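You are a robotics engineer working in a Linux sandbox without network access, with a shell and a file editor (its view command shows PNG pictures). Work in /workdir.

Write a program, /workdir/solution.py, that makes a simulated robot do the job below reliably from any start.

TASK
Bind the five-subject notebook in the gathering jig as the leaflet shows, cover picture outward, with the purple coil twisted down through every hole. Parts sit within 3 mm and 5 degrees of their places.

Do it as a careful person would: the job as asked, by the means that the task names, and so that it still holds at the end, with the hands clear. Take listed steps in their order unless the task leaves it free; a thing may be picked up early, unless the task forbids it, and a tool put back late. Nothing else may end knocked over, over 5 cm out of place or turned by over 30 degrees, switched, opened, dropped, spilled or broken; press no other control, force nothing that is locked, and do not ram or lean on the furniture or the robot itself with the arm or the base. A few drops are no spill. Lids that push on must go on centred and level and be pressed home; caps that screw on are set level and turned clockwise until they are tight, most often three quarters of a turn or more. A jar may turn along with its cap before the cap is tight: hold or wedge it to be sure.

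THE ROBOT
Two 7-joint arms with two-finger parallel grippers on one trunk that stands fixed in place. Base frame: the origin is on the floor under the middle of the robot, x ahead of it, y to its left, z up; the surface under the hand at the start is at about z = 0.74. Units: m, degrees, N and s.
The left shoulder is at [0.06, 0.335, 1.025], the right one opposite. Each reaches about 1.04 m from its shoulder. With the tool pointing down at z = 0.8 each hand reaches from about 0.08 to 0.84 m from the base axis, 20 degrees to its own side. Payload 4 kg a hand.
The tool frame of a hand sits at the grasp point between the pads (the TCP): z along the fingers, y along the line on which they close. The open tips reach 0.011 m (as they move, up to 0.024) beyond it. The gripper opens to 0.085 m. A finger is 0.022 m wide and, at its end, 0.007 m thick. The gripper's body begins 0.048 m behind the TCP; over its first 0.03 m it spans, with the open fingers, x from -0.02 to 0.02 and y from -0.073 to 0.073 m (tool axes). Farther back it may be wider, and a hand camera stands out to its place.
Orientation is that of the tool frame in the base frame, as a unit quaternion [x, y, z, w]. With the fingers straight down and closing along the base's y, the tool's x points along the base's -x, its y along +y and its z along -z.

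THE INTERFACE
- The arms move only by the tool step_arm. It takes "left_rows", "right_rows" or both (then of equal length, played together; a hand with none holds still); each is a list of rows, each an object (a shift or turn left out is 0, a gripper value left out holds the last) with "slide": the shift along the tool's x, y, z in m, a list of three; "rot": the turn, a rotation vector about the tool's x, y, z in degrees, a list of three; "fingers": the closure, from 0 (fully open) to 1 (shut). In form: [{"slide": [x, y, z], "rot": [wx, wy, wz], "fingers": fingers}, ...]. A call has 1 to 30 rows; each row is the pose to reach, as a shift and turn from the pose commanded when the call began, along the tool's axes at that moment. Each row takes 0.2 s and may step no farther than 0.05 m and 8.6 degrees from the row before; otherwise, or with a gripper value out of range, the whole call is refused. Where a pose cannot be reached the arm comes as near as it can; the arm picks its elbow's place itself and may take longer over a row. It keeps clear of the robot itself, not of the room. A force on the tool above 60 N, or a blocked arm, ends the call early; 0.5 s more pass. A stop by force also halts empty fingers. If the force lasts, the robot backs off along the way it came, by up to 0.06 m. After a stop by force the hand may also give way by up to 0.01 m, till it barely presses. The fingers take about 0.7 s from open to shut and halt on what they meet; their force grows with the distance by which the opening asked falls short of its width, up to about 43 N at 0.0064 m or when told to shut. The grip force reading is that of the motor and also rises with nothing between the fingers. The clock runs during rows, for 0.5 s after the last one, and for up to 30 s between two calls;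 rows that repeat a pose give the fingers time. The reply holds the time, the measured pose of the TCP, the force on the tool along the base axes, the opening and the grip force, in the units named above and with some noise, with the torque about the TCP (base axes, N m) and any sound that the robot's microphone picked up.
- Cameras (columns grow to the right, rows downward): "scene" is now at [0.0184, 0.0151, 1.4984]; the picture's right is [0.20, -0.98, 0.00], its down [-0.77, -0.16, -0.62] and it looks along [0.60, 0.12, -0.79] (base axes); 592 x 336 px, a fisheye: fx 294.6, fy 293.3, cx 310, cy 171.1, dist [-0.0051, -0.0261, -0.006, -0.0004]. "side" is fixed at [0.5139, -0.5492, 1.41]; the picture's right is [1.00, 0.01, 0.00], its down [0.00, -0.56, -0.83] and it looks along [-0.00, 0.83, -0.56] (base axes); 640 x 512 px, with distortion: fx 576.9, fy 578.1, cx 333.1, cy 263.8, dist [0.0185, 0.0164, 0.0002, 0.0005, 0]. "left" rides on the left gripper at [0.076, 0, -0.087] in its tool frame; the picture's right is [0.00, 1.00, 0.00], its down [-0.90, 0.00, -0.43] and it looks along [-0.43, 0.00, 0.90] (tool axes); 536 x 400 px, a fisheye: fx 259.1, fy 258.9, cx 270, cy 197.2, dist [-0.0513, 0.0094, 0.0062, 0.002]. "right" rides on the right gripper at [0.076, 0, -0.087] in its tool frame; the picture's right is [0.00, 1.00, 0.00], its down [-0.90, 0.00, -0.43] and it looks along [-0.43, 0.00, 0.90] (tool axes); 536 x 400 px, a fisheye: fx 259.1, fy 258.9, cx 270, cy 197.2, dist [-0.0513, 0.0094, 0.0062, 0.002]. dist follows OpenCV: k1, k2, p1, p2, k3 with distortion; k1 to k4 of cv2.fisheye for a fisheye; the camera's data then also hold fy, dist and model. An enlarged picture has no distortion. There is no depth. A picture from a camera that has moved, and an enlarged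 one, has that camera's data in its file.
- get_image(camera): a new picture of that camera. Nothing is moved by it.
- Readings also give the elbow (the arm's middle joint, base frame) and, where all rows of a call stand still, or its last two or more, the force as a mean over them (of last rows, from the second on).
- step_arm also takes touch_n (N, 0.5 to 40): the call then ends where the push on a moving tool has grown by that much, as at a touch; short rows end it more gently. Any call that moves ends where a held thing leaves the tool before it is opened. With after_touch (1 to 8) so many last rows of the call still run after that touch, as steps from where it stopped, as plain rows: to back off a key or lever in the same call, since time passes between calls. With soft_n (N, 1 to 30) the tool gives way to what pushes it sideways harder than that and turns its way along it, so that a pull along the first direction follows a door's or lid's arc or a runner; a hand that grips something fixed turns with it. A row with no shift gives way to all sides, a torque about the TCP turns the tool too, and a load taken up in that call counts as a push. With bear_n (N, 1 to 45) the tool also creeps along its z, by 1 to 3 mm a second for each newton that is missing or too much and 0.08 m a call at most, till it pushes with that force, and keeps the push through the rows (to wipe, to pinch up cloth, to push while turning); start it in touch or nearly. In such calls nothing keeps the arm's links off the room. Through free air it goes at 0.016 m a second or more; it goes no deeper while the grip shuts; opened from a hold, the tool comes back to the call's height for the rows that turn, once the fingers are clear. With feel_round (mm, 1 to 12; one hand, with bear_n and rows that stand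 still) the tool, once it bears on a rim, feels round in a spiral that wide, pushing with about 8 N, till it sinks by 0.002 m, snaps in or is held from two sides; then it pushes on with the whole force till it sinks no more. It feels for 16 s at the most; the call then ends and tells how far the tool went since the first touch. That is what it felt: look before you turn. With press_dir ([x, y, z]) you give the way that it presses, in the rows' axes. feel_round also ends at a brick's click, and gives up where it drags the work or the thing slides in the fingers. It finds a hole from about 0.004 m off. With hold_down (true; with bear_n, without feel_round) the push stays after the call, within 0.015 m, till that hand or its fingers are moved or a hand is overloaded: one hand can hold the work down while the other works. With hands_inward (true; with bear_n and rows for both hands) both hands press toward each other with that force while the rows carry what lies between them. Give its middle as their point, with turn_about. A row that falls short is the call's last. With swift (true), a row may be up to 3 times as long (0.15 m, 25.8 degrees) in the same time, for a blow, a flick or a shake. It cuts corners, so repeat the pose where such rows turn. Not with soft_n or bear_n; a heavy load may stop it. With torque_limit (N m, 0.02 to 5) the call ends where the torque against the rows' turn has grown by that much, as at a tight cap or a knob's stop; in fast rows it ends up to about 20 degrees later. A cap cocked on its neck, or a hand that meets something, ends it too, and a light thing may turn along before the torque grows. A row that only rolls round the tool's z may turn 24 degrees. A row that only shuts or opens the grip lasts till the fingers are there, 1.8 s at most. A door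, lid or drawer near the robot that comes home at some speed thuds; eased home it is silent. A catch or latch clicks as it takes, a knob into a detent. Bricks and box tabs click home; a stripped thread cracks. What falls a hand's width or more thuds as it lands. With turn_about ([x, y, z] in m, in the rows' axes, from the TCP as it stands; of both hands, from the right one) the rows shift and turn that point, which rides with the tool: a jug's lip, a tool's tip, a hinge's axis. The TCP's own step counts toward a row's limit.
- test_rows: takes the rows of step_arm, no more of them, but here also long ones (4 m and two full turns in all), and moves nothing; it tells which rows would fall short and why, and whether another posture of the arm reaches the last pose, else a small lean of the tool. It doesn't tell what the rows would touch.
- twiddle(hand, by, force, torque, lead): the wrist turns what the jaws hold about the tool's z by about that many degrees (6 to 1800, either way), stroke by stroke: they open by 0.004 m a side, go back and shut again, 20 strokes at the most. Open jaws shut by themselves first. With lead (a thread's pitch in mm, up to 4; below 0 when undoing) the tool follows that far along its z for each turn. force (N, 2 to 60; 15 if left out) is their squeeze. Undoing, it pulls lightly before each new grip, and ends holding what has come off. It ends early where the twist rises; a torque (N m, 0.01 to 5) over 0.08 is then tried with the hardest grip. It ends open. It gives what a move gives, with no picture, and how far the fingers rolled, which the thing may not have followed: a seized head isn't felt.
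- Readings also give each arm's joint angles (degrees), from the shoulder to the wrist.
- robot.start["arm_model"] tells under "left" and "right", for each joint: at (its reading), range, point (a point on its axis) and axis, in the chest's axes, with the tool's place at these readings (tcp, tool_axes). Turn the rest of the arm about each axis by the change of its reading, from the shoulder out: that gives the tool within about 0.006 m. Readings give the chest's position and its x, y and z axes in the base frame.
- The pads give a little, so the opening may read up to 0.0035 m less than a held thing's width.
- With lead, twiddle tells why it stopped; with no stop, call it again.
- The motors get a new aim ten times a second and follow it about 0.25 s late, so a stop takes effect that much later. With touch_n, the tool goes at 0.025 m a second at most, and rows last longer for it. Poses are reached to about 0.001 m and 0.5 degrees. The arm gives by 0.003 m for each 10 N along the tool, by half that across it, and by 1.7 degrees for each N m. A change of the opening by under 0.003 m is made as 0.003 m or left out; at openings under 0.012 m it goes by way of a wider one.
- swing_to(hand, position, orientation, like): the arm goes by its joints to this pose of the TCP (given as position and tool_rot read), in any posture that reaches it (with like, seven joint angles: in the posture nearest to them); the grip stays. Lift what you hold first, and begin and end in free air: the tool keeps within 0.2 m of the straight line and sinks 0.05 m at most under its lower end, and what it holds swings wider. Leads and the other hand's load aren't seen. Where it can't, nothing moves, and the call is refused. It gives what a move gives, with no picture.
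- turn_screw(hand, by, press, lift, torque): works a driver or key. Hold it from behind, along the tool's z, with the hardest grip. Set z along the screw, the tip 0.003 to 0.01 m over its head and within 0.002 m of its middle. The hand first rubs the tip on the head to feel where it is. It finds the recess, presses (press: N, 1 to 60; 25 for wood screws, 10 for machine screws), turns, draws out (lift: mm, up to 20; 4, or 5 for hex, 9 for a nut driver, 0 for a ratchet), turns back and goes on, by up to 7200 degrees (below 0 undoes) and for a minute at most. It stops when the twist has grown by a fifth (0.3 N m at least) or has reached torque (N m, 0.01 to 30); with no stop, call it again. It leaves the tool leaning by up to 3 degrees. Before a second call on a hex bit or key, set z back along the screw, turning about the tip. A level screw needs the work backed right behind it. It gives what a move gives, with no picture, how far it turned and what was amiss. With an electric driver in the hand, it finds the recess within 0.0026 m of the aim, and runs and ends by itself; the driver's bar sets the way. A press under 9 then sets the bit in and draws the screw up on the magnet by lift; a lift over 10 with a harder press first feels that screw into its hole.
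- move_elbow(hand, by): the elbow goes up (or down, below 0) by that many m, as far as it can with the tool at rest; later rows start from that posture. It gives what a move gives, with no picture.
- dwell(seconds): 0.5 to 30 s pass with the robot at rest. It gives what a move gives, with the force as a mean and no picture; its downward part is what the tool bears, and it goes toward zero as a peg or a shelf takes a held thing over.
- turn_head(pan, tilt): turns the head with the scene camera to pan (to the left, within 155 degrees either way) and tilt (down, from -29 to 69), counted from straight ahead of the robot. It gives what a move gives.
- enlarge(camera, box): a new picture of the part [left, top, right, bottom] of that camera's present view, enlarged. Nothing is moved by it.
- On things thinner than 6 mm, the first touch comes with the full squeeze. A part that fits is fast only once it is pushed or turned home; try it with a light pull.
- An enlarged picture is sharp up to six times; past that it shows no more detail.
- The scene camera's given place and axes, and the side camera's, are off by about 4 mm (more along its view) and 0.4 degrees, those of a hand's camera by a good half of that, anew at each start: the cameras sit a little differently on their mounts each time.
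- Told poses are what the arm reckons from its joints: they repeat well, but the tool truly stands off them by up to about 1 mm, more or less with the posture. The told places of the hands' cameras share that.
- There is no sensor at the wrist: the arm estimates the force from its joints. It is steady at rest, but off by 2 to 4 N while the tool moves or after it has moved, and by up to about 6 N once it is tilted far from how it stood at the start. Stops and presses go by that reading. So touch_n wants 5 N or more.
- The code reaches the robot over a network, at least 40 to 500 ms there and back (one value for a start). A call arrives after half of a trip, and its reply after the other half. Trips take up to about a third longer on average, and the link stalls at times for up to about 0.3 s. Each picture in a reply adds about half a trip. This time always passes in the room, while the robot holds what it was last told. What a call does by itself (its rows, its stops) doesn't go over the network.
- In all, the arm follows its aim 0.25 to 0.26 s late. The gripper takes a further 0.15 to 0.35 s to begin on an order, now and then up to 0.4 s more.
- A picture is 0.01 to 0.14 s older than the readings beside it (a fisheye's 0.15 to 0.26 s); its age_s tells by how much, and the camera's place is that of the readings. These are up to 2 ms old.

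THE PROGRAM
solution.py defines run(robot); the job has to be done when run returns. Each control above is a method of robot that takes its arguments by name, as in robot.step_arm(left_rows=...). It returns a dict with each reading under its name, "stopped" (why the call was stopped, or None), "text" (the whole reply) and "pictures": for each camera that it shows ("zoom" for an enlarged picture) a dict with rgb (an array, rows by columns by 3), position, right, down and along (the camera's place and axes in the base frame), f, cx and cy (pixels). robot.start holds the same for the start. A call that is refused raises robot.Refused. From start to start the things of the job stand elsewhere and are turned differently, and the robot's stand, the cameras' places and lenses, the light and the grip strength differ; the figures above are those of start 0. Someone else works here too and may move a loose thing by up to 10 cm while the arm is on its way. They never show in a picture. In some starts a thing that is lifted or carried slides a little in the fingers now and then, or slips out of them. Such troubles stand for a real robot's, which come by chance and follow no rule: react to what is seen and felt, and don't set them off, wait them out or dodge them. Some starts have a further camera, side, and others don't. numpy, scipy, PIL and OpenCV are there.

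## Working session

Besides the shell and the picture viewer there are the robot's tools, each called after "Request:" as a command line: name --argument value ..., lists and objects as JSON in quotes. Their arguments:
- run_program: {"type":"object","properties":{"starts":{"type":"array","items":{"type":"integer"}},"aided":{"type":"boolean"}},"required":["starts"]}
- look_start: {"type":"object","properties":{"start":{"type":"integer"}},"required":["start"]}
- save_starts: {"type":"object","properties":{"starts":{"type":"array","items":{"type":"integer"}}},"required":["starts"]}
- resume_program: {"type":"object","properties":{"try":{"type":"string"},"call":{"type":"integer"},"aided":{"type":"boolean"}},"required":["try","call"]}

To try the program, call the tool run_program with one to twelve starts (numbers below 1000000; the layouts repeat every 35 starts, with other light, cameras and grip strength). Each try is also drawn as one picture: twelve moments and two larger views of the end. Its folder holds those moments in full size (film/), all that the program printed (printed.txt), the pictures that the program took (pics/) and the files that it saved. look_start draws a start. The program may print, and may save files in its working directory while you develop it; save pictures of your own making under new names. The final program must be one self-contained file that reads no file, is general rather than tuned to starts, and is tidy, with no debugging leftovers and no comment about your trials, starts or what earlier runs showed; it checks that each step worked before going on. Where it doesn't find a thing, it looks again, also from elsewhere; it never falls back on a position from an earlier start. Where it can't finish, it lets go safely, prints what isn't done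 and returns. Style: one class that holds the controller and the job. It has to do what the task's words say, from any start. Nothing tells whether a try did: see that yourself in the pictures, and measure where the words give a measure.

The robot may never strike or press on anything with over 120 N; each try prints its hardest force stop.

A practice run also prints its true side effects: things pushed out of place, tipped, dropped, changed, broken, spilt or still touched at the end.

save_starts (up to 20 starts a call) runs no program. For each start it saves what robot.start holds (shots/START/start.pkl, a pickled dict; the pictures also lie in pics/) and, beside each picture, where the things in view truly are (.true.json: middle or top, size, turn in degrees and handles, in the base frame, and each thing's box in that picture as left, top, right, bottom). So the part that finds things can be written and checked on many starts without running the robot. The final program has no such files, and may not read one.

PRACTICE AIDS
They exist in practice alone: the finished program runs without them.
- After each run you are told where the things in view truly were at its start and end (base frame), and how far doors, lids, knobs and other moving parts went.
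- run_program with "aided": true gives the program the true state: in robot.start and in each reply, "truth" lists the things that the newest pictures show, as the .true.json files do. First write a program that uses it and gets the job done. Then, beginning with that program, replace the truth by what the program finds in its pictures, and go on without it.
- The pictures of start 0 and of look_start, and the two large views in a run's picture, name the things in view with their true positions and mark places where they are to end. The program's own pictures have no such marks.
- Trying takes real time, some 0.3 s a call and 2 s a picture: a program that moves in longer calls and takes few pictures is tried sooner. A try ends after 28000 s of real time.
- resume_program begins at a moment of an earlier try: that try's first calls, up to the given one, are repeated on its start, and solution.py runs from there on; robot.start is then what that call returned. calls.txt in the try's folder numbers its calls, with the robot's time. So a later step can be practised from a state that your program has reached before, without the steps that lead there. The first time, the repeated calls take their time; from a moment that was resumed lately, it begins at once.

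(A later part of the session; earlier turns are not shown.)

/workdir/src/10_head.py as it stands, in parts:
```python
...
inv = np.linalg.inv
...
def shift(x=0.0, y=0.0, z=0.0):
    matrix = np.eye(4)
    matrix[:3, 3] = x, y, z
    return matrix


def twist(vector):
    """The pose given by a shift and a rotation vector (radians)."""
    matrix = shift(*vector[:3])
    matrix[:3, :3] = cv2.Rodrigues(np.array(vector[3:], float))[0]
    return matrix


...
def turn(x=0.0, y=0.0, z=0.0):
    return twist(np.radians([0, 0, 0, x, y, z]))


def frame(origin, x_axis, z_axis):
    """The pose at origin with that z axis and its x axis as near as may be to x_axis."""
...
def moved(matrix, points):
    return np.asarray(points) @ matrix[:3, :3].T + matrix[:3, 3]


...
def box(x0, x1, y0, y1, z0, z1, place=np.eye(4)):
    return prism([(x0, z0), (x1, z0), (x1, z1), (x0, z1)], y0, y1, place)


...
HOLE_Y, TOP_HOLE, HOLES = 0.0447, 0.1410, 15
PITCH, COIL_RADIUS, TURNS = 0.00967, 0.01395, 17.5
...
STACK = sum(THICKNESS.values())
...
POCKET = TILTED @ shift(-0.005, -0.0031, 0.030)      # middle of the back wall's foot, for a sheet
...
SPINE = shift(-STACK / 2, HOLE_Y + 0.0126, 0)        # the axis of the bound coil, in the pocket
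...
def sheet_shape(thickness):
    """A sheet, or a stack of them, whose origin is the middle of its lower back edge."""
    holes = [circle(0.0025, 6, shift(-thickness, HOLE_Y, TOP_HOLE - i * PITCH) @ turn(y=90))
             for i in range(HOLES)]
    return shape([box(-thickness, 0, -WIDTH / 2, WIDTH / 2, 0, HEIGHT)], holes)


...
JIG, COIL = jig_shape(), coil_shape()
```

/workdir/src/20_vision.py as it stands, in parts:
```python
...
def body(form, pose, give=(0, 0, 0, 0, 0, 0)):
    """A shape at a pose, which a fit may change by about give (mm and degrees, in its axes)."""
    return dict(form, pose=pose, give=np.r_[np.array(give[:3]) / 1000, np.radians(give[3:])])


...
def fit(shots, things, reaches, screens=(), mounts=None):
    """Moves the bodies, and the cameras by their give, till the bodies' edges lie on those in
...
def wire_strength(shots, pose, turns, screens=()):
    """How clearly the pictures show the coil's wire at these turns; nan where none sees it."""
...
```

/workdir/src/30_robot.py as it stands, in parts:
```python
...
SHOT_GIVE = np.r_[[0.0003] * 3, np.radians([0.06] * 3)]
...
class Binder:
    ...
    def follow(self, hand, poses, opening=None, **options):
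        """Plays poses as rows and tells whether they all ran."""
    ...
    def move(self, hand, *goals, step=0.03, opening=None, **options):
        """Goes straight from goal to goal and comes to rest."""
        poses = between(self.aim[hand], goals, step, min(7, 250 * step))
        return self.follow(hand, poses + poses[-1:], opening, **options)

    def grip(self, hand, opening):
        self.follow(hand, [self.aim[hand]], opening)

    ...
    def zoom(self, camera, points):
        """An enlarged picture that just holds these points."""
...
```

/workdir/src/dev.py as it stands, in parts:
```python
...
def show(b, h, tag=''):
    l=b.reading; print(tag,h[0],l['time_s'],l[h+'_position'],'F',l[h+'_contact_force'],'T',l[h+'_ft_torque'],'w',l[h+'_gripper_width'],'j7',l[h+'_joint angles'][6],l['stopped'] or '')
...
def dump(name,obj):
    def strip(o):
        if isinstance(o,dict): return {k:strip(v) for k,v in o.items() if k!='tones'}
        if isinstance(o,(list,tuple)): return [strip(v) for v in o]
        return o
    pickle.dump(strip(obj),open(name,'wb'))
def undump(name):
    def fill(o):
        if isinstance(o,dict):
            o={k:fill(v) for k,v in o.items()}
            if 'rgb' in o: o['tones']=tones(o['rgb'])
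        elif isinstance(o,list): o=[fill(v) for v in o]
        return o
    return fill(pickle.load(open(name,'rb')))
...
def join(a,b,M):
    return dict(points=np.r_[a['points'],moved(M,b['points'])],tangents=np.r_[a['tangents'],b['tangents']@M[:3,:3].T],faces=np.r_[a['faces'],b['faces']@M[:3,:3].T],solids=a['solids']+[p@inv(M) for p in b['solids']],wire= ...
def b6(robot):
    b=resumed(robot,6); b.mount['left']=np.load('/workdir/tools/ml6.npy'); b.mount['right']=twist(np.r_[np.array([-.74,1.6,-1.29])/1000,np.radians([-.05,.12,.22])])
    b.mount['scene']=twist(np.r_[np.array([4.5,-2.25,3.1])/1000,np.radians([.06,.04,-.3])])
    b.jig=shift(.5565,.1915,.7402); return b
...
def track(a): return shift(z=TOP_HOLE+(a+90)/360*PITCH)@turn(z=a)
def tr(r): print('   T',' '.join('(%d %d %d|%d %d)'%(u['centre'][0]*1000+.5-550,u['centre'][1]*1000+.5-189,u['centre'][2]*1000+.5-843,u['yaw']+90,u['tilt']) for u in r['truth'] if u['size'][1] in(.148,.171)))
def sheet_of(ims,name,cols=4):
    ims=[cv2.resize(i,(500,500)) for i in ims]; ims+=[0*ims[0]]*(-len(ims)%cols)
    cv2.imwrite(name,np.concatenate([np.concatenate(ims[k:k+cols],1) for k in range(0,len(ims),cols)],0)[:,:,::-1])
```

View /workdir/v/a.png

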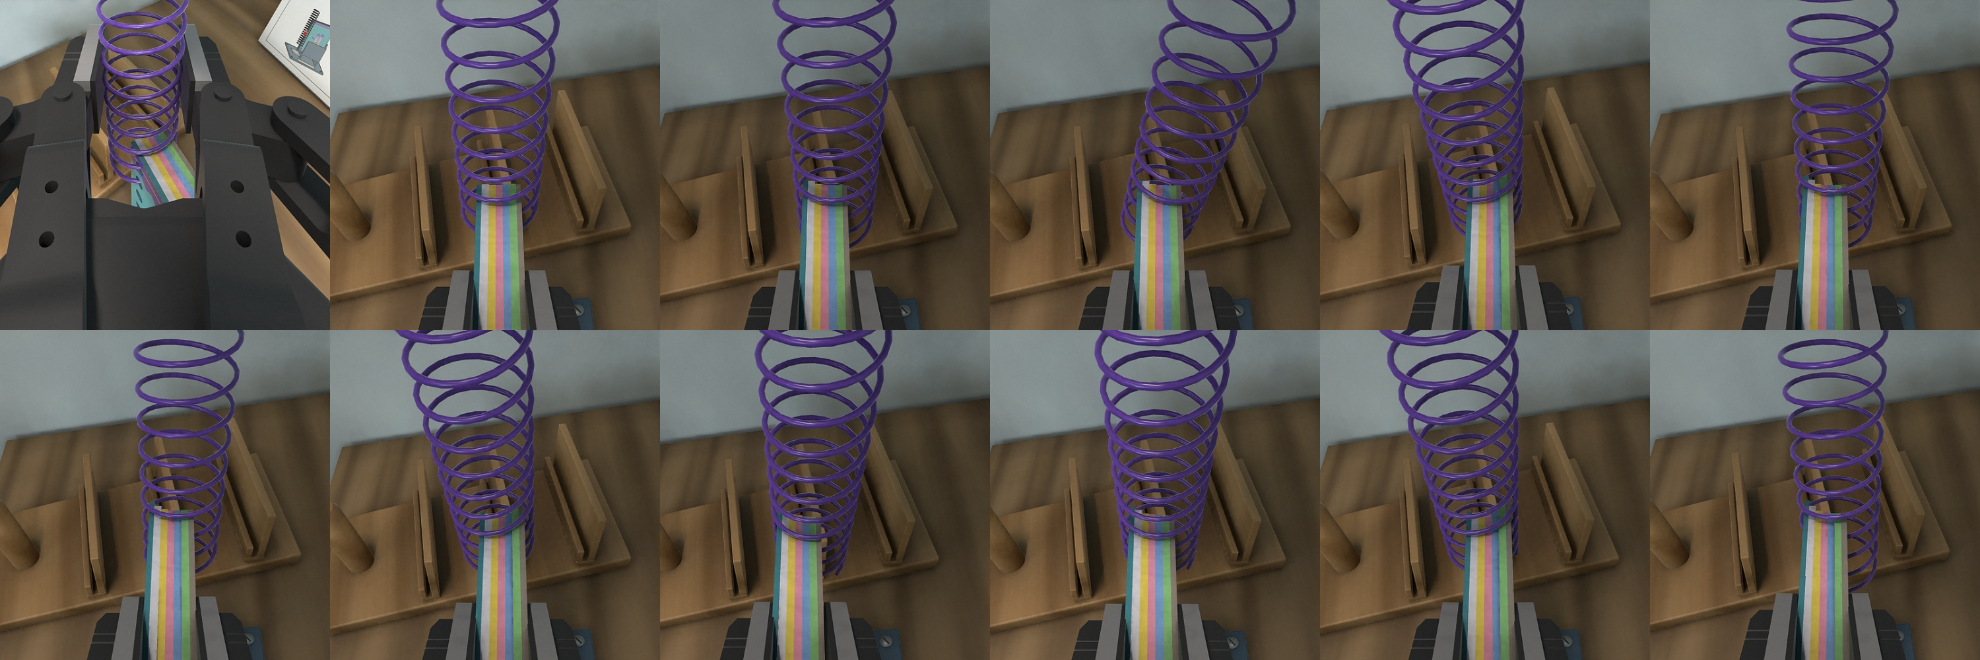

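```bash
cd /workdir; cat > src/x9.py <<'E'
def run(robot):
    b=b6(robot); h='left'
    d=undump('/workdir/runs/009_start6/d.pkl'); H0,off=d['H'],d['off']; print(off)
    S=b.jig@POCKET@SPINE; ims=[]; SR=shift(.5575,.1925,.7398)@POCKET@SPINE
    a=-46; b.aim[h]=S@shift(*off)@track(a)@inv(H0); H=H0@shift(-.0005,.0001,0)
    B=np.r_[-.0008,.0003,.0005,np.radians([-.5,-1,0])]
    def W(a): return twist(B*np.clip((-130-a)/70,0,1))
    def R(dl): dl=np.radians(dl); return frame((0,0,0),(0,0,1),(0,np.cos(dl),-np.sin(dl)))
    HOLD=SR@twist(B)@turn(z=-27)@shift(0,-.004,.178)@R(5)
    def pic(): ims.append(b.zoom('scene',moved(S,box(-.02,.02,-.03,.02,.06,.17)))['rgb']); tr(robot.get_image(camera='scene'))
    def goal(a): return S@W(a)@track(a)@inv(H)
    def turnto(a0,a1): b.follow(h,[goal(x) for x in np.linspace(a0,a1,int(abs(a0-a1)/7)+2)[1:]]+[goal(a1)]); show(b,h,str(a1))
    b.move('right',SR@shift(0,-.09,.2)@R(25),HOLD@shift(z=-.04),opening=.045); b.move('right',HOLD,step=.015)
    for n in(-130,-240,-350): turnto(a,n); a=n; pic()
    Rel=inv(S@track(-50))@(S@track(-50)@inv(H)); g0=track(-50)@Rel; 
    for k in range(7):
        b.grip('right',.027); b.grip(h,.038); show(b,'right','hold')
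        G=shift(z=track(a)[2,3]-track(-50)[2,3])@g0; G[:2,3]=(turn(z=-50)@np.diag([0,1,1,1])@inv(H))[:2,3]
        H=inv(inv(track(a))@G)
        b.follow(h,[S@W(a)@turn(z=x)@G for x in np.linspace(-300,0,44)]+[goal(a)]); b.grip(h,.027); b.grip('right',.034); show(b,h,'regrip'); pic()
        for n in(a-150,a-300): turnto(a,n); a=n; pic()
    sheet_of(ims,'o.png',6); dump('d.pkl',dict(a=a,H=H,aim=b.aim))
E
cd src; cat 10_head.py 20_vision.py 30_robot.py dev.py x9.py > ../solution.py
```

```text
(no output)
```

Request:
resume_program --try "runs/009_start6" --call 168 --aided true

```text
start 6: the program ran to its end; ended at 648 s after 109 calls; force stops 0; side effects: nb coil is still touched; picture: runs/016_start6/film.png
truly, at the start (base frame, m): back board middle [0.565, -0.041, 0.829], turned -82.0 degrees; punched section middle [0.619, 0.389, 0.829], turned -81.0 degrees; punched section middle [0.688, -0.024, 0.829], turned -82.0 degrees; punched section middle [0.497, 0.369, 0.829], turned -81.0 degrees; punched section middle [0.504, -0.05, 0.829], turned -82.0 degrees; punched section middle [0.627, -0.032, 0.829], turned -82.0 degrees; front cover middle [0.559, 0.379, 0.829], turned -81.0 degrees; short binding coil middle [0.422, 0.357, 0.837], turned -81.0 degrees; collating rack middle [0.518, 0.372, 0.78], turned -81.0 degrees; sample board middle [0.463, -0.178, 0.755], turned -90.0 degrees; collating rack middle [0.586, -0.038, 0.77], turned -82.0 degrees; sample board middle [0.463, -0.26, 0.755], turned -90.0 degrees; sample board middle [0.619, -0.178, 0.755], turned -91.0 degrees; drying rack middle [0.541, -0.26, 0.747], turned -90.0 degrees; sample board middle [0.619, -0.26, 0.755], turned -89.0 degrees; sample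 board middle [0.463, -0.342, 0.755], turned -91.0 degrees
truly, at the end (base frame, m): back board middle [0.57, 0.192, 0.843], turned -90.0 degrees; punched section middle [0.568, 0.191, 0.843], turned -90.0 degrees; punched section middle [0.566, 0.19, 0.844], turned -90.0 degrees; punched section middle [0.563, 0.19, 0.844], turned -90.0 degrees; punched section middle [0.561, 0.19, 0.845], turned -90.0 degrees; punched section middle [0.559, 0.19, 0.845], turned -90.0 degrees; front cover middle [0.554, 0.195, 0.847], turned -90.0 degrees; short binding coil middle [0.581, 0.249, 0.952], turned 30.0 degrees; collating rack middle [0.518, 0.372, 0.78], turned -81.0 degrees; leaflet middle [0.854, 0.163, 0.873], turned -97.0 degrees; collating rack middle [0.586, -0.038, 0.77], turned -82.0 degrees
0 124|-32 81)
-1550 l 551.3 [0.5889, 0.2497, 1.0295] F [1.7, 0.1, 3.3] T [-0.04, -0.07, 0.27] w 0.0293 j7 130.7 
   T (20 3 0|0 80) (18 2 0|0 80) (16 1 1|0 80) (13 1 1|0 80) (11 1 2|0 80) (9 1 2|0 80) (4 4 5|0 83) (33 60 124|-34 83)
hold r 555.7 [0.5749, 0.2446, 0.9483] F [-0.3, -1.6, -2.9] T [0.14, -0.14, -0.01] w 0.0293 j7 -10.1 
regrip l 569.6 [0.5888, 0.2486, 1.0289] F [0.1, 1.0, 0.0] T [-0.12, -0.1, 0.21] w 0.0296 j7 -143.8 
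   T (20 4 0|0 80) (18 3 0|0 80) (16 2 1|0 80) (13 1 1|0 80) (11 1 2|0 80) (9 1 2|0 80) (6 1 2|0 80) (29 60 124|-34 83)
-1700 l 576.5 [0.5887, 0.2486, 1.0254] F [1.4, 0.5, 1.6] T [-0.02, 0.06, -0.09] w 0.0296 j7 -6.4 
   T (20 4 0|0 80) (18 2 0|0 80) (16 2 1|0 80) (13 1 1|0 80) (11 1 2|0 80) (9 1 2|0 80) (6 1 2|0 80) (30 59 120|175 99)
-1850 l 583.1 [0.5878, 0.2488, 1.0211] F [-0.3, 1.2, 0.1] T [-0.19, -0.36, 0.15] w 0.0296 j7 130.0 
   T (20 4 0|0 80) (18 2 0|0 80) (15 1 1|0 80) (13 0 1|0 80) (11 0 2|0 80) (8 0 2|0 80) (6 1 2|0 80) (28 59 116|25 82)
hold r 587.4 [0.5748, 0.2447, 0.9483] F [-1.2, -0.1, -2.8] T [-0.02, -0.2, 0.0] w 0.0296 j7 -10.0 
regrip l 601.2 [0.5879, 0.248, 1.0215] F [1.3, -0.2, -0.4] T [-0.09, -0.02, 0.09] w 0.0296 j7 -143.8 
   T (20 4 0|0 80) (18 2 0|0 80) (16 1 1|0 80) (13 0 1|0 80) (11 0 2|0 80) (9 0 2|0 80) (6 1 2|0 80) (29 59 116|25 82)
-2000 l 607.9 [0.587, 0.248, 1.0177] F [-1.1, 1.2, 3.3] T [-0.13, -0.28, 0.17] w 0.0296 j7 -6.9 
   T (20 4 0|0 80) (18 3 0|0 80) (16 1 1|0 80) (13 0 1|0 80) (11 0 2|0 80) (9 0 2|0 80) (5 1 3|0 81) (29 59 112|235 95)
-2150 l 614.6 [0.587, 0.2485, 1.0145] F [0.1, 0.8, 2.6] T [-0.02, -0.06, 0.23] w 0.0296 j7 129.9 
   T (20 3 0|0 80) (18 2 0|0 80) (16 1 1|0 80) (14 0 1|0 80) (11 0 2|0 80) (9 0 2|0 80) (4 4 5|0 82) (32 60 110|178 99)
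hold r 619.0 [0.5753, 0.2446, 0.9486] F [0.6, -0.5, -3.2] T [-0.04, -0.09, 0.11] w 0.0296 j7 -10.1 
regrip l 632.9 [0.5866, 0.2483, 1.014] F [2.7, 0.0, 2.7] T [-0.01, 0.04, 0.46] w 0.0296 j7 -143.9 
   T (20 5 0|0 80) (18 3 1|0 80) (15 2 1|0 80) (13 1 1|0 80) (11 1 2|0 80) (8 2 2|0 80) (6 3 3|0 81) (28 61 111|178 99)
-2300 l 639.6 [0.5864, 0.2491, 1.0101] F [0.8, 2.7, 3.2] T [-0.14, 0.0, 0.21] w 0.0296 j7 -7.5 
   T (20 4 0|0 80) (18 3 0|0 80) (16 2 1|0 80) (13 1 1|0 80) (11 1 2|0 80) (9 2 2|0 80) (4 5 4|0 83) (31 60 109|120 94)
-2450 l 646.2 [0.5853, 0.2482, 1.006] F [0.2, 1.0, -0.2] T [-0.14, -0.17, 0.26] w 0.0293 j7 128.4 
   T (20 3 0|0 80) (18 2 0|0 80) (16 1 1|0 80) (13 1 1|0 80) (11 1 2|0 80) (9 1 2|0 80) (4 6 4|0 83) (31 60 109|120 94)
```

```bash
cd /workdir; cat runs/016_start6/printed.txt | sed 's/T \[[^]]*\]//' | head -40; python3 -c "
import cv2; im=cv2.imread('runs/016_start6/o.png'); cv2.imwrite('v/a.png',cv2.resize(im,None,fx=.66,fy=.66))"
```

```text
[ 0.0005 -0.0002 -0.0002]
-130 l 414.4 [0.602, 0.2466, 1.065] F [1.9, -0.9, 0.5]  w 0.0296 j7 -70.0 
   T (20 1 0|0 80) (18 0 0|0 80) (16 0 1|0 80) (13 0 1|0 80) (11 0 2|0 80) (8 1 2|0 80) (6 0 2|0 80) (40 57 150|232 96)
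-240 l 420.0 [0.5946, 0.2476, 1.0633] F [0.7, 1.5, 0.6]  w 0.0296 j7 31.6 
   T (20 5 0|0 80) (18 3 0|0 80) (15 1 1|0 80) (13 0 1|0 80) (11 0 2|0 80) (9 0 2|0 80) (7 0 2|0 80) (33 59 148|122 94)
-350 l 425.5 [0.5928, 0.2494, 1.0605] F [0.9, 0.0, -0.6]  w 0.0296 j7 134.1 
   T (20 7 0|0 80) (18 5 0|0 80) (16 2 1|0 80) (13 1 1|0 80) (11 0 2|0 80) (8 0 2|0 80) (6 0 2|0 80) (33 60 145|12 81)
hold r 429.9 [0.5748, 0.2448, 0.9488] F [-0.4, -1.0, -3.2]  w 0.0287 j7 -10.2 
regrip l 443.8 [0.5949, 0.2496, 1.0612] F [0.6, 1.9, 2.1]  w 0.0296 j7 -144.7 
   T (20 6 0|0 80) (18 4 0|0 80) (15 2 1|0 80) (13 1 1|0 80) (11 0 2|0 80) (8 0 2|0 80) (6 0 2|0 80) (34 60 145|12 81)
-500 l 450.5 [0.5934, 0.2482, 1.0567] F [-0.3, 0.6, -0.1]  w 0.0293 j7 -5.8 
   T (20 3 0|0 80) (18 2 0|0 80) (16 1 1|0 80) (13 0 1|0 80) (11 0 2|0 80) (8 0 2|0 80) (6 0 2|0 80) (34 59 140|222 97)
-650 l 457.2 [0.5929, 0.2496, 1.0531] F [2.0, 0.8, 1.3]  w 0.0293 j7 133.6 
   T (20 4 0|0 80) (18 2 1|0 80) (15 1 1|0 80) (13 0 1|0 80) (11 0 2|0 80) (8 0 2|0 80) (6 0 2|0 80) (32 60 136|72 87)
hold r 461.3 [0.5748, 0.2448, 0.9487] F [-0.8, -0.4, -3.3]  w 0.0296 j7 -10.1 
regrip l 474.9 [0.5933, 0.2489, 1.0529] F [-0.2, 0.8, -0.4]  w 0.0296 j7 -144.8 
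   T (20 4 0|0 80) (18 2 0|0 80) (15 1 1|0 80) (13 0 1|0 80) (11 0 2|0 80) (8 0 2|0 80) (6 0 2|0 80) (32 60 136|71 87)
-800 l 481.6 [0.5924, 0.2479, 1.0488] F [1.4, 0.9, 0.2]  w 0.0296 j7 -6.1 
   T (20 4 0|0 80) (18 2 0|0 80) (16 1 1|0 80) (13 0 1|0 80) (11 0 2|0 80) (8 0 2|0 80) (6 0 2|0 80) (32 59 132|-78 88)
-950 l 488.4 [0.5915, 0.2491, 1.045] F [-0.2, -0.4, 1.8]  w 0.0296 j7 132.6 
   T (20 4 0|0 80) (18 2 0|0 80) (15 1 1|0 80) (13 0 1|0 80) (11 0 2|0 80) (8 0 2|0 80) (6 0 2|0 80) (30 60 128|132 95)
hold r 492.7 [0.5749, 0.2447, 0.9486] F [-0.2, -0.7, -4.4]  w 0.0296 j7 -10.1 
regrip l 506.3 [0.5913, 0.2483, 1.0451] F [1.4, -0.3, 0.0]  w 0.0293 j7 -144.1 
   T (20 5 0|0 80) (18 2 0|0 80) (16 1 1|0 80) (13 0 1|0 80) (11 0 2|0 80) (9 0 2|0 80) (7 0 2|0 80) (31 60 128|132 95)
-1100 l 513.0 [0.5913, 0.2492, 1.0419] F [3.2, 0.2, 3.6]  w 0.0293 j7 -6.4 
   T (20 2 1|0 80) (18 1 0|0 80) (16 1 1|0 80) (14 0 1|0 80) (11 0 2|0 80) (9 0 2|0 80) (4 3 4|0 83) (32 59 125|-13 82)
-1250 l 519.7 [0.5906, 0.2484, 1.0383] F [1.5, -0.9, 3.1]  w 0.0296 j7 131.7 
   T (20 2 0|0 80) (18 1 0|0 80) (16 1 1|0 80) (14 0 1|0 80) (11 0 2|0 80) (9 0 2|0 80) (4 4 5|0 83) (33 60 124|-19 81)
hold r 524.0 [0.5753, 0.2449, 0.9486] F [0.9, -2.6, -3.3]  w 0.0293 j7 -10.3 
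regrip l 537.9 [0.5909, 0.2488, 1.0374] F [2.5, -1.4, 0.3]  w 0.0293 j7 -144.1 
   T (20 4 0|0 80) (18 3 1|0 80) (16 1 1|0 80) (13 1 1|0 80) (11 1 2|0 80) (9 1 2|0 80) (4 4 5|1 83) (31 60 124|-18 82)
-1400 l 544.6 [0.5902, 0.2489, 1.0334] F [-0.1, 1.5, -0.2]  w 0.0296 j7 -6.7 
   T (20 4 0|0 80) (18 2 0|0 80) (16 2 1|0 80) (13 1 1|0 80) (11 1 2|0 80) (9 1 2|0 80) (4 5 5|0 83) (34 60 124|-32 81)
-1550 l 551.3 [0.5889, 0.2497, 1.0295] F [1.7, 0.1, 3.3]  w 0.0293 j7 130.7 
   T (20 3 0|0 80) (18 2 0|0 80) (16 1 1|0 80) (13 1 1|0 80) (11 1 2|0 80) (9 1 2|0 80) (4 4 5|0 83) (33 60 124|-34 83)
hold r 555.7 [0.5749, 0.2446, 0.9483] F [-0.3, -1.6, -2.9]  w 0.0293 j7 -10.1 
regrip l 569.6 [0.5888, 0.2486, 1.0289] F [0.1, 1.0, 0.0]  w 0.0296 j7 -143.8 
   T (20 4 0|0 80) (18 3 0|0 80) (16 2 1|0 80) (13 1 1|0 80) (11 1 2|0 80) (9 1 2|0 80) (6 1 2|0 80) (29 60 124|-34 83)
-1700 l 576.5 [0.5887, 0.2486, 1.0254] F [1.4, 0.5, 1.6]  w 0.0296 j7 -6.4 
   T (20 4 0|0 80) (18 2 0|0 80) (16 2 1|0 80) (13 1 1|0 80) (11 1 2|0 80) (9 1 2|0 80) (6 1 2|0 80) (30 59 120|175 99)
```

View /workdir/v/a.png

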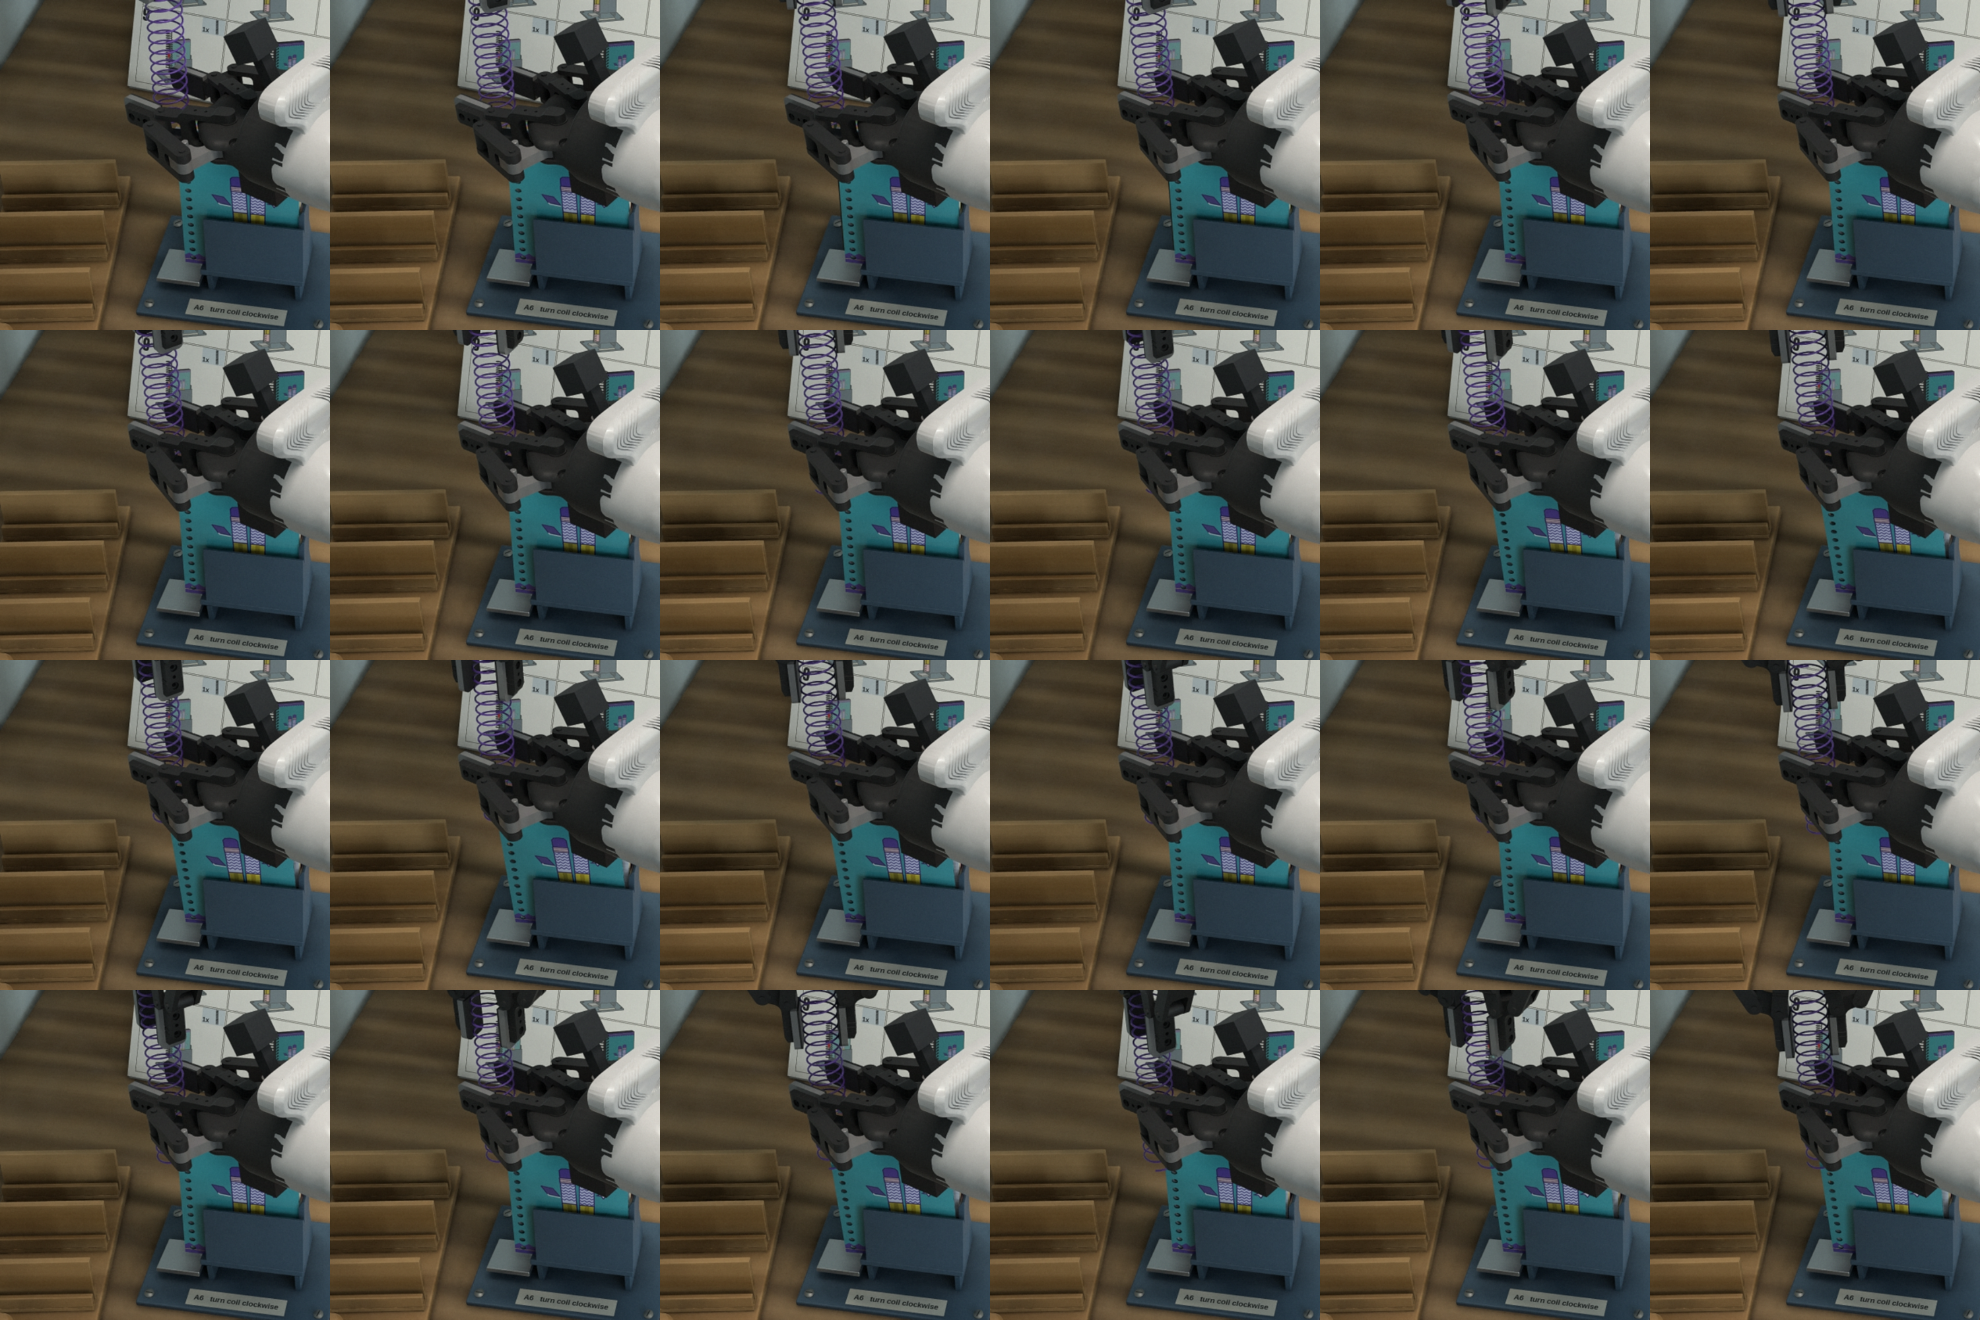

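```bash
cd /workdir; cat >> src/dev.py <<'E'
def dev_measure(b,S,C,cams=('left','scene')):
    s=[b.zoom(c,moved(S,box(-.02,.02,-.03,.02,.05,.28 if c=='scene' else .2))) for c in cams]
    st=body(join(JIG,sheet_shape(STACK),POCKET),b.jig)
    for x in s: x['give']=SHOT_GIVE*.3
    c=body(COIL,C,(3,3,3,2,2,.1)); fit(s,[c],[3,2,1.2,.8,.6],screens=[st])
    P=inv(S)@c['pose']; ax=P[:3,2]; at=P[:3,3]+ax*(TOP_HOLE-P[2,3])/ax[2]
    a=np.degrees(np.arctan2(P[1,0],P[0,0])); lift=(P[2,3]-track(a)[2,3]+PITCH/2)%PITCH-PITCH/2
    tt=np.arange(TURNS-.6,TURNS+.6,.01); w=wire_strength(s[:1],c['pose'],tt); w=np.nan_to_num(w-.12); end=tt[np.argmax(np.cumsum(w))]-TURNS
    print('   M xy %.1f %.1f lift %.1f tilt %.1f %.1f sup %.2f lag %.0f'%(at[0]*1000,at[1]*1000,lift*1000,np.degrees(ax[0]),np.degrees(ax[1]),c['support'],end*360))
    return s
E
python3 - <<'E'
s=open('src/x9.py').read()
s=s.replace("B=np.r_[-.0008,.0003,.0005,np.radians([-.5,-1,0])]","B=np.r_[-.0004,.0003,.0013,np.radians([-.1,-.3,0])]")
s=s.replace("def pic(): ims.append(b.zoom('scene',moved(S,box(-.02,.02,-.03,.02,.06,.17)))['rgb']); tr(robot.get_image(camera='scene'))","def pic(): dev_measure(b,S,S@W(a)@track(a)); tr(robot.get_image(camera='scene'))")
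s=s.replace("sheet_of(ims,'o.png',6); ","").replace("range(7)","range(8)").replace("show(b,h,str(a1))","print(a1,(a1+180)%360-180,b.reading['left_contact_force'])").replace("; show(b,'right','hold')","").replace("; show(b,h,'regrip'); pic()","")
open('src/x9.py','w').write(s)
E
cd src; cat 10_head.py 20_vision.py 30_robot.py dev.py x9.py > ../solution.py
```

```text
(no output)
```

Request:
resume_program --try "runs/009_start6" --call 168 --aided true

```text
start 6: the program ran to its end; ended at 682 s after 126 calls; force stops 0; side effects: nb coil is still touched; picture: runs/017_start6/film.png
truly, at the start (base frame, m): back board middle [0.565, -0.041, 0.829], turned -82.0 degrees; punched section middle [0.619, 0.389, 0.829], turned -81.0 degrees; punched section middle [0.688, -0.024, 0.829], turned -82.0 degrees; punched section middle [0.497, 0.369, 0.829], turned -81.0 degrees; punched section middle [0.504, -0.05, 0.829], turned -82.0 degrees; punched section middle [0.627, -0.032, 0.829], turned -82.0 degrees; front cover middle [0.559, 0.379, 0.829], turned -81.0 degrees; short binding coil middle [0.422, 0.357, 0.837], turned -81.0 degrees; collating rack middle [0.518, 0.372, 0.78], turned -81.0 degrees; sample board middle [0.463, -0.178, 0.755], turned -90.0 degrees; collating rack middle [0.586, -0.038, 0.77], turned -82.0 degrees; sample board middle [0.463, -0.26, 0.755], turned -90.0 degrees; sample board middle [0.619, -0.178, 0.755], turned -91.0 degrees; drying rack middle [0.541, -0.26, 0.747], turned -90.0 degrees; sample board middle [0.619, -0.26, 0.755], turned -89.0 degrees; sample board middle [0.463, -0.342, 0.755], turned -91.0 degrees
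truly, at the end (base frame, m): back board middle [0.57, 0.191, 0.843], turned -90.0 degrees; punched section middle [0.568, 0.19, 0.843], turned -90.0 degrees; punched section middle [0.566, 0.189, 0.844], turned -90.0 degrees; punched section middle [0.563, 0.189, 0.844], turned -90.0 degrees; punched section middle [0.561, 0.189, 0.845], turned -90.0 degrees; punched section middle [0.559, 0.19, 0.845], turned -90.0 degrees; front cover middle [0.554, 0.194, 0.847], turned -90.0 degrees; short binding coil middle [0.581, 0.248, 0.942], turned 29.0 degrees; collating rack middle [0.518, 0.372, 0.78], turned -81.0 degrees; leaflet middle [0.854, 0.163, 0.873], turned -97.0 degrees; collating rack middle [0.586, -0.038, 0.77], turned -82.0 degrees
 (6 1 2|0 80) (33 58 128|132 96)
-1100 -20 [4.1, -1.1, 0.0]
   M xy -0.5 -0.4 lift 1.3 tilt -0.2 0.1 sup 0.56 lag -216
   T (20 2 0|0 80) (18 1 0|0 80) (16 0 1|0 80) (13 0 1|0 80) (11 0 2|0 80) (8 0 2|0 80) (6 1 2|0 80) (34 57 124|-18 81)
-1250 -170 [-0.1, -1.5, 1.4]
   M xy -0.4 0.6 lift 0.5 tilt -0.9 -0.4 sup 0.64 lag -216
   T (20 2 0|0 80) (18 1 0|0 80) (16 0 1|0 80) (13 0 1|0 80) (11 0 2|0 80) (8 0 2|0 80) (6 1 2|0 80) (32 58 120|191 99)
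-1400 40 [0.5, 1.8, -0.7]
   M xy -0.1 0.3 lift 1.4 tilt -0.5 -0.1 sup 0.57 lag -216
   T (20 2 0|0 80) (18 1 0|0 80) (16 0 1|0 80) (13 0 1|0 80) (11 0 2|0 80) (8 0 2|0 80) (6 0 2|0 80) (33 58 116|41 83)
-1550 -110 [1.3, 0.5, 2.1]
   M xy -0.9 -0.0 lift 0.5 tilt -0.8 0.0 sup 0.61 lag -216
   T (20 2 0|0 80) (18 1 0|0 80) (16 0 1|0 80) (13 0 1|0 80) (11 0 2|0 80) (9 0 2|0 80) (6 0 2|0 80) (31 58 112|251 93)
-1700 100 [-0.3, -0.3, 1.1]
   M xy -0.4 0.9 lift 1.4 tilt -0.4 -0.3 sup 0.54 lag -216
   T (20 2 0|0 80) (18 1 0|0 80) (16 0 1|0 80) (13 0 1|0 80) (11 0 2|0 80) (8 0 2|0 80) (6 0 2|0 80) (31 58 108|101 92)
-1850 -50 [1.1, -0.1, 1.1]
   M xy -0.5 -0.4 lift 0.3 tilt -0.8 -0.0 sup 0.58 lag -216
   T (20 2 0|0 80) (18 1 0|0 80) (16 0 1|0 80) (13 0 1|0 80) (11 0 2|0 80) (9 0 2|0 80) (6 0 2|0 80) (29 57 104|-49 84)
-2000 160 [-1.2, -0.8, 1.6]
   M xy -1.4 1.0 lift 1.2 tilt -0.6 -0.3 sup 0.53 lag -216
   T (20 2 0|0 80) (18 1 0|0 80) (16 0 1|0 80) (13 0 1|0 80) (11 0 2|0 80) (8 0 2|0 80) (6 1 2|0 80) (29 59 100|162 99)
-2150 10 [2.2, 0.5, 4.3]
   M xy -2.1 -0.9 lift 4.4 tilt -0.5 0.0 sup 0.34 lag -216
   T (20 2 0|0 80) (18 1 0|0 80) (16 0 1|0 80) (13 0 1|0 80) (11 0 2|0 80) (9 0 2|0 80) (5 4 4|0 82) (33 59 98|119 95)
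-2300 -140 [1.5, 2.5, 2.5]
   M xy -0.8 -0.7 lift 3.5 tilt -0.4 -0.2 sup 0.24 lag -216
   T (20 2 0|0 80) (18 1 0|0 80) (16 1 1|0 80) (13 1 1|0 80) (11 1 2|-1 80) (9 1 2|-1 80) (4 4 4|0 82) (32 58 99|119 95)
-2450 70 [1.4, -0.6, 1.6]
   M xy -0.6 0.5 lift 3.1 tilt -0.3 -0.3 sup 0.31 lag -216
   T (20 2 0|0 80) (18 1 0|0 80) (16 0 1|0 80) (13 0 1|0 80) (11 0 2|0 80) (9 1 2|0 80) (5 5 4|0 82) (32 60 98|119 95)
-2600 -80 [0.3, 2.2, -0.3]
   M xy -0.0 -1.0 lift 2.9 tilt -0.5 -0.2 sup 0.31 lag -101
   T (20 2 0|0 80) (18 1 0|0 80) (16 1 1|0 80) (13 0 1|0 80) (11 1 2|0 80) (9 1 2|0 80) (5 4 4|0 82) (32 58 99|119 95)
-2750 130 [0.8, 0.3, 0.1]
   M xy 1.4 2.1 lift 0.5 tilt 0.1 -0.4 sup 0.50 lag -54
   T (20 2 0|0 80) (18 1 0|0 80) (16 0 1|0 80) (13 0 1|0 80) (11 0 2|0 80) (9 1 2|0 80) (4 5 4|0 82) (31 59 99|119 95)
```

```bash
cd /workdir; cat runs/017_start6/printed.txt
```

```text
[ 0.0005 -0.0002 -0.0002]
-130 -130 [1.1, -1.1, -0.1]
   M xy 0.7 -0.3 lift 1.0 tilt 0.1 -0.2 sup 0.73 lag -216
   T (20 0 0|0 80) (18 1 0|0 80) (16 0 1|0 80) (13 0 1|0 80) (11 0 2|0 80) (9 1 2|0 80) (6 0 2|0 80) (40 57 150|232 96)
-240 120 [1.5, 1.4, 0.5]
   M xy -2.0 -0.0 lift 2.6 tilt -0.5 -0.2 sup 0.66 lag -216
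   T (20 2 0|0 80) (18 2 1|0 80) (15 0 1|0 80) (13 0 1|0 80) (10 0 2|0 80) (8 0 2|0 80) (6 1 3|0 80) (36 58 148|123 95)
-350 10 [-0.5, 1.2, -2.3]
   M xy -0.9 1.3 lift 1.7 tilt -0.4 0.1 sup 0.75 lag -216
   T (20 4 0|0 80) (18 3 1|0 80) (16 2 1|0 80) (13 1 1|0 80) (11 0 2|0 80) (8 0 2|0 80) (6 1 2|0 80) (36 59 145|12 81)
-500 -140 [1.7, 1.2, 0.5]
   M xy 0.8 -0.3 lift 2.3 tilt -0.8 -0.1 sup 0.63 lag -216
   T (20 1 0|0 80) (18 0 0|0 80) (16 0 1|0 80) (13 0 1|0 80) (11 0 2|0 80) (8 1 2|0 80) (6 1 2|0 80) (37 57 141|222 97)
-650 70 [1.1, 0.7, 1.2]
   M xy 0.4 1.3 lift 1.2 tilt -1.2 -0.1 sup 0.69 lag -216
   T (20 3 0|0 80) (18 2 0|0 80) (16 1 1|0 80) (13 0 1|0 80) (11 0 2|0 80) (8 1 2|0 80) (6 1 2|0 80) (35 59 137|71 87)
-800 -80 [1.3, 1.1, 0.1]
   M xy -0.9 -0.4 lift 1.5 tilt 0.0 -0.1 sup 0.58 lag -216
   T (20 2 0|0 80) (18 1 0|0 80) (16 0 1|0 80) (13 0 1|0 80) (11 0 2|0 80) (8 0 2|0 80) (6 1 2|0 80) (35 57 132|-78 88)
-950 130 [2.4, 1.1, -0.4]
   M xy -1.4 0.2 lift 0.8 tilt -0.6 0.0 sup 0.60 lag -216
   T (20 2 0|0 80) (18 1 0|0 80) (16 0 1|0 80) (13 0 1|0 80) (11 0 2|0 80) (8 0 2|0 80) (6 1 2|0 80) (33 58 128|132 96)
-1100 -20 [4.1, -1.1, 0.0]
   M xy -0.5 -0.4 lift 1.3 tilt -0.2 0.1 sup 0.56 lag -216
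   T (20 2 0|0 80) (18 1 0|0 80) (16 0 1|0 80) (13 0 1|0 80) (11 0 2|0 80) (8 0 2|0 80) (6 1 2|0 80) (34 57 124|-18 81)
-1250 -170 [-0.1, -1.5, 1.4]
   M xy -0.4 0.6 lift 0.5 tilt -0.9 -0.4 sup 0.64 lag -216
   T (20 2 0|0 80) (18 1 0|0 80) (16 0 1|0 80) (13 0 1|0 80) (11 0 2|0 80) (8 0 2|0 80) (6 1 2|0 80) (32 58 120|191 99)
-1400 40 [0.5, 1.8, -0.7]
   M xy -0.1 0.3 lift 1.4 tilt -0.5 -0.1 sup 0.57 lag -216
   T (20 2 0|0 80) (18 1 0|0 80) (16 0 1|0 80) (13 0 1|0 80) (11 0 2|0 80) (8 0 2|0 80) (6 0 2|0 80) (33 58 116|41 83)
-1550 -110 [1.3, 0.5, 2.1]
   M xy -0.9 -0.0 lift 0.5 tilt -0.8 0.0 sup 0.61 lag -216
   T (20 2 0|0 80) (18 1 0|0 80) (16 0 1|0 80) (13 0 1|0 80) (11 0 2|0 80) (9 0 2|0 80) (6 0 2|0 80) (31 58 112|251 93)
-1700 100 [-0.3, -0.3, 1.1]
   M xy -0.4 0.9 lift 1.4 tilt -0.4 -0.3 sup 0.54 lag -216
   T (20 2 0|0 80) (18 1 0|0 80) (16 0 1|0 80) (13 0 1|0 80) (11 0 2|0 80) (8 0 2|0 80) (6 0 2|0 80) (31 58 108|101 92)
-1850 -50 [1.1, -0.1, 1.1]
   M xy -0.5 -0.4 lift 0.3 tilt -0.8 -0.0 sup 0.58 lag -216
   T (20 2 0|0 80) (18 1 0|0 80) (16 0 1|0 80) (13 0 1|0 80) (11 0 2|0 80) (9 0 2|0 80) (6 0 2|0 80) (29 57 104|-49 84)
-2000 160 [-1.2, -0.8, 1.6]
   M xy -1.4 1.0 lift 1.2 tilt -0.6 -0.3 sup 0.53 lag -216
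   T (20 2 0|0 80) (18 1 0|0 80) (16 0 1|0 80) (13 0 1|0 80) (11 0 2|0 80) (8 0 2|0 80) (6 1 2|0 80) (29 59 100|162 99)
-2150 10 [2.2, 0.5, 4.3]
   M xy -2.1 -0.9 lift 4.4 tilt -0.5 0.0 sup 0.34 lag -216
   T (20 2 0|0 80) (18 1 0|0 80) (16 0 1|0 80) (13 0 1|0 80) (11 0 2|0 80) (9 0 2|0 80) (5 4 4|0 82) (33 59 98|119 95)
-2300 -140 [1.5, 2.5, 2.5]
   M xy -0.8 -0.7 lift 3.5 tilt -0.4 -0.2 sup 0.24 lag -216
   T (20 2 0|0 80) (18 1 0|0 80) (16 1 1|0 80) (13 1 1|0 80) (11 1 2|-1 80) (9 1 2|-1 80) (4 4 4|0 82) (32 58 99|119 95)
-2450 70 [1.4, -0.6, 1.6]
   M xy -0.6 0.5 lift 3.1 tilt -0.3 -0.3 sup 0.31 lag -216
   T (20 2 0|0 80) (18 1 0|0 80) (16 0 1|0 80) (13 0 1|0 80) (11 0 2|0 80) (9 1 2|0 80) (5 5 4|0 82) (32 60 98|119 95)
-2600 -80 [0.3, 2.2, -0.3]
   M xy -0.0 -1.0 lift 2.9 tilt -0.5 -0.2 sup 0.31 lag -101
   T (20 2 0|0 80) (18 1 0|0 80) (16 1 1|0 80) (13 0 1|0 80) (11 1 2|0 80) (9 1 2|0 80) (5 4 4|0 82) (32 58 99|119 95)
-2750 130 [0.8, 0.3, 0.1]
   M xy 1.4 2.1 lift 0.5 tilt 0.1 -0.4 sup 0.50 lag -54
   T (20 2 0|0 80) (18 1 0|0 80) (16 0 1|0 80) (13 0 1|0 80) (11 0 2|0 80) (9 1 2|0 80) (4 5 4|0 82) (31 59 99|119 95)
```

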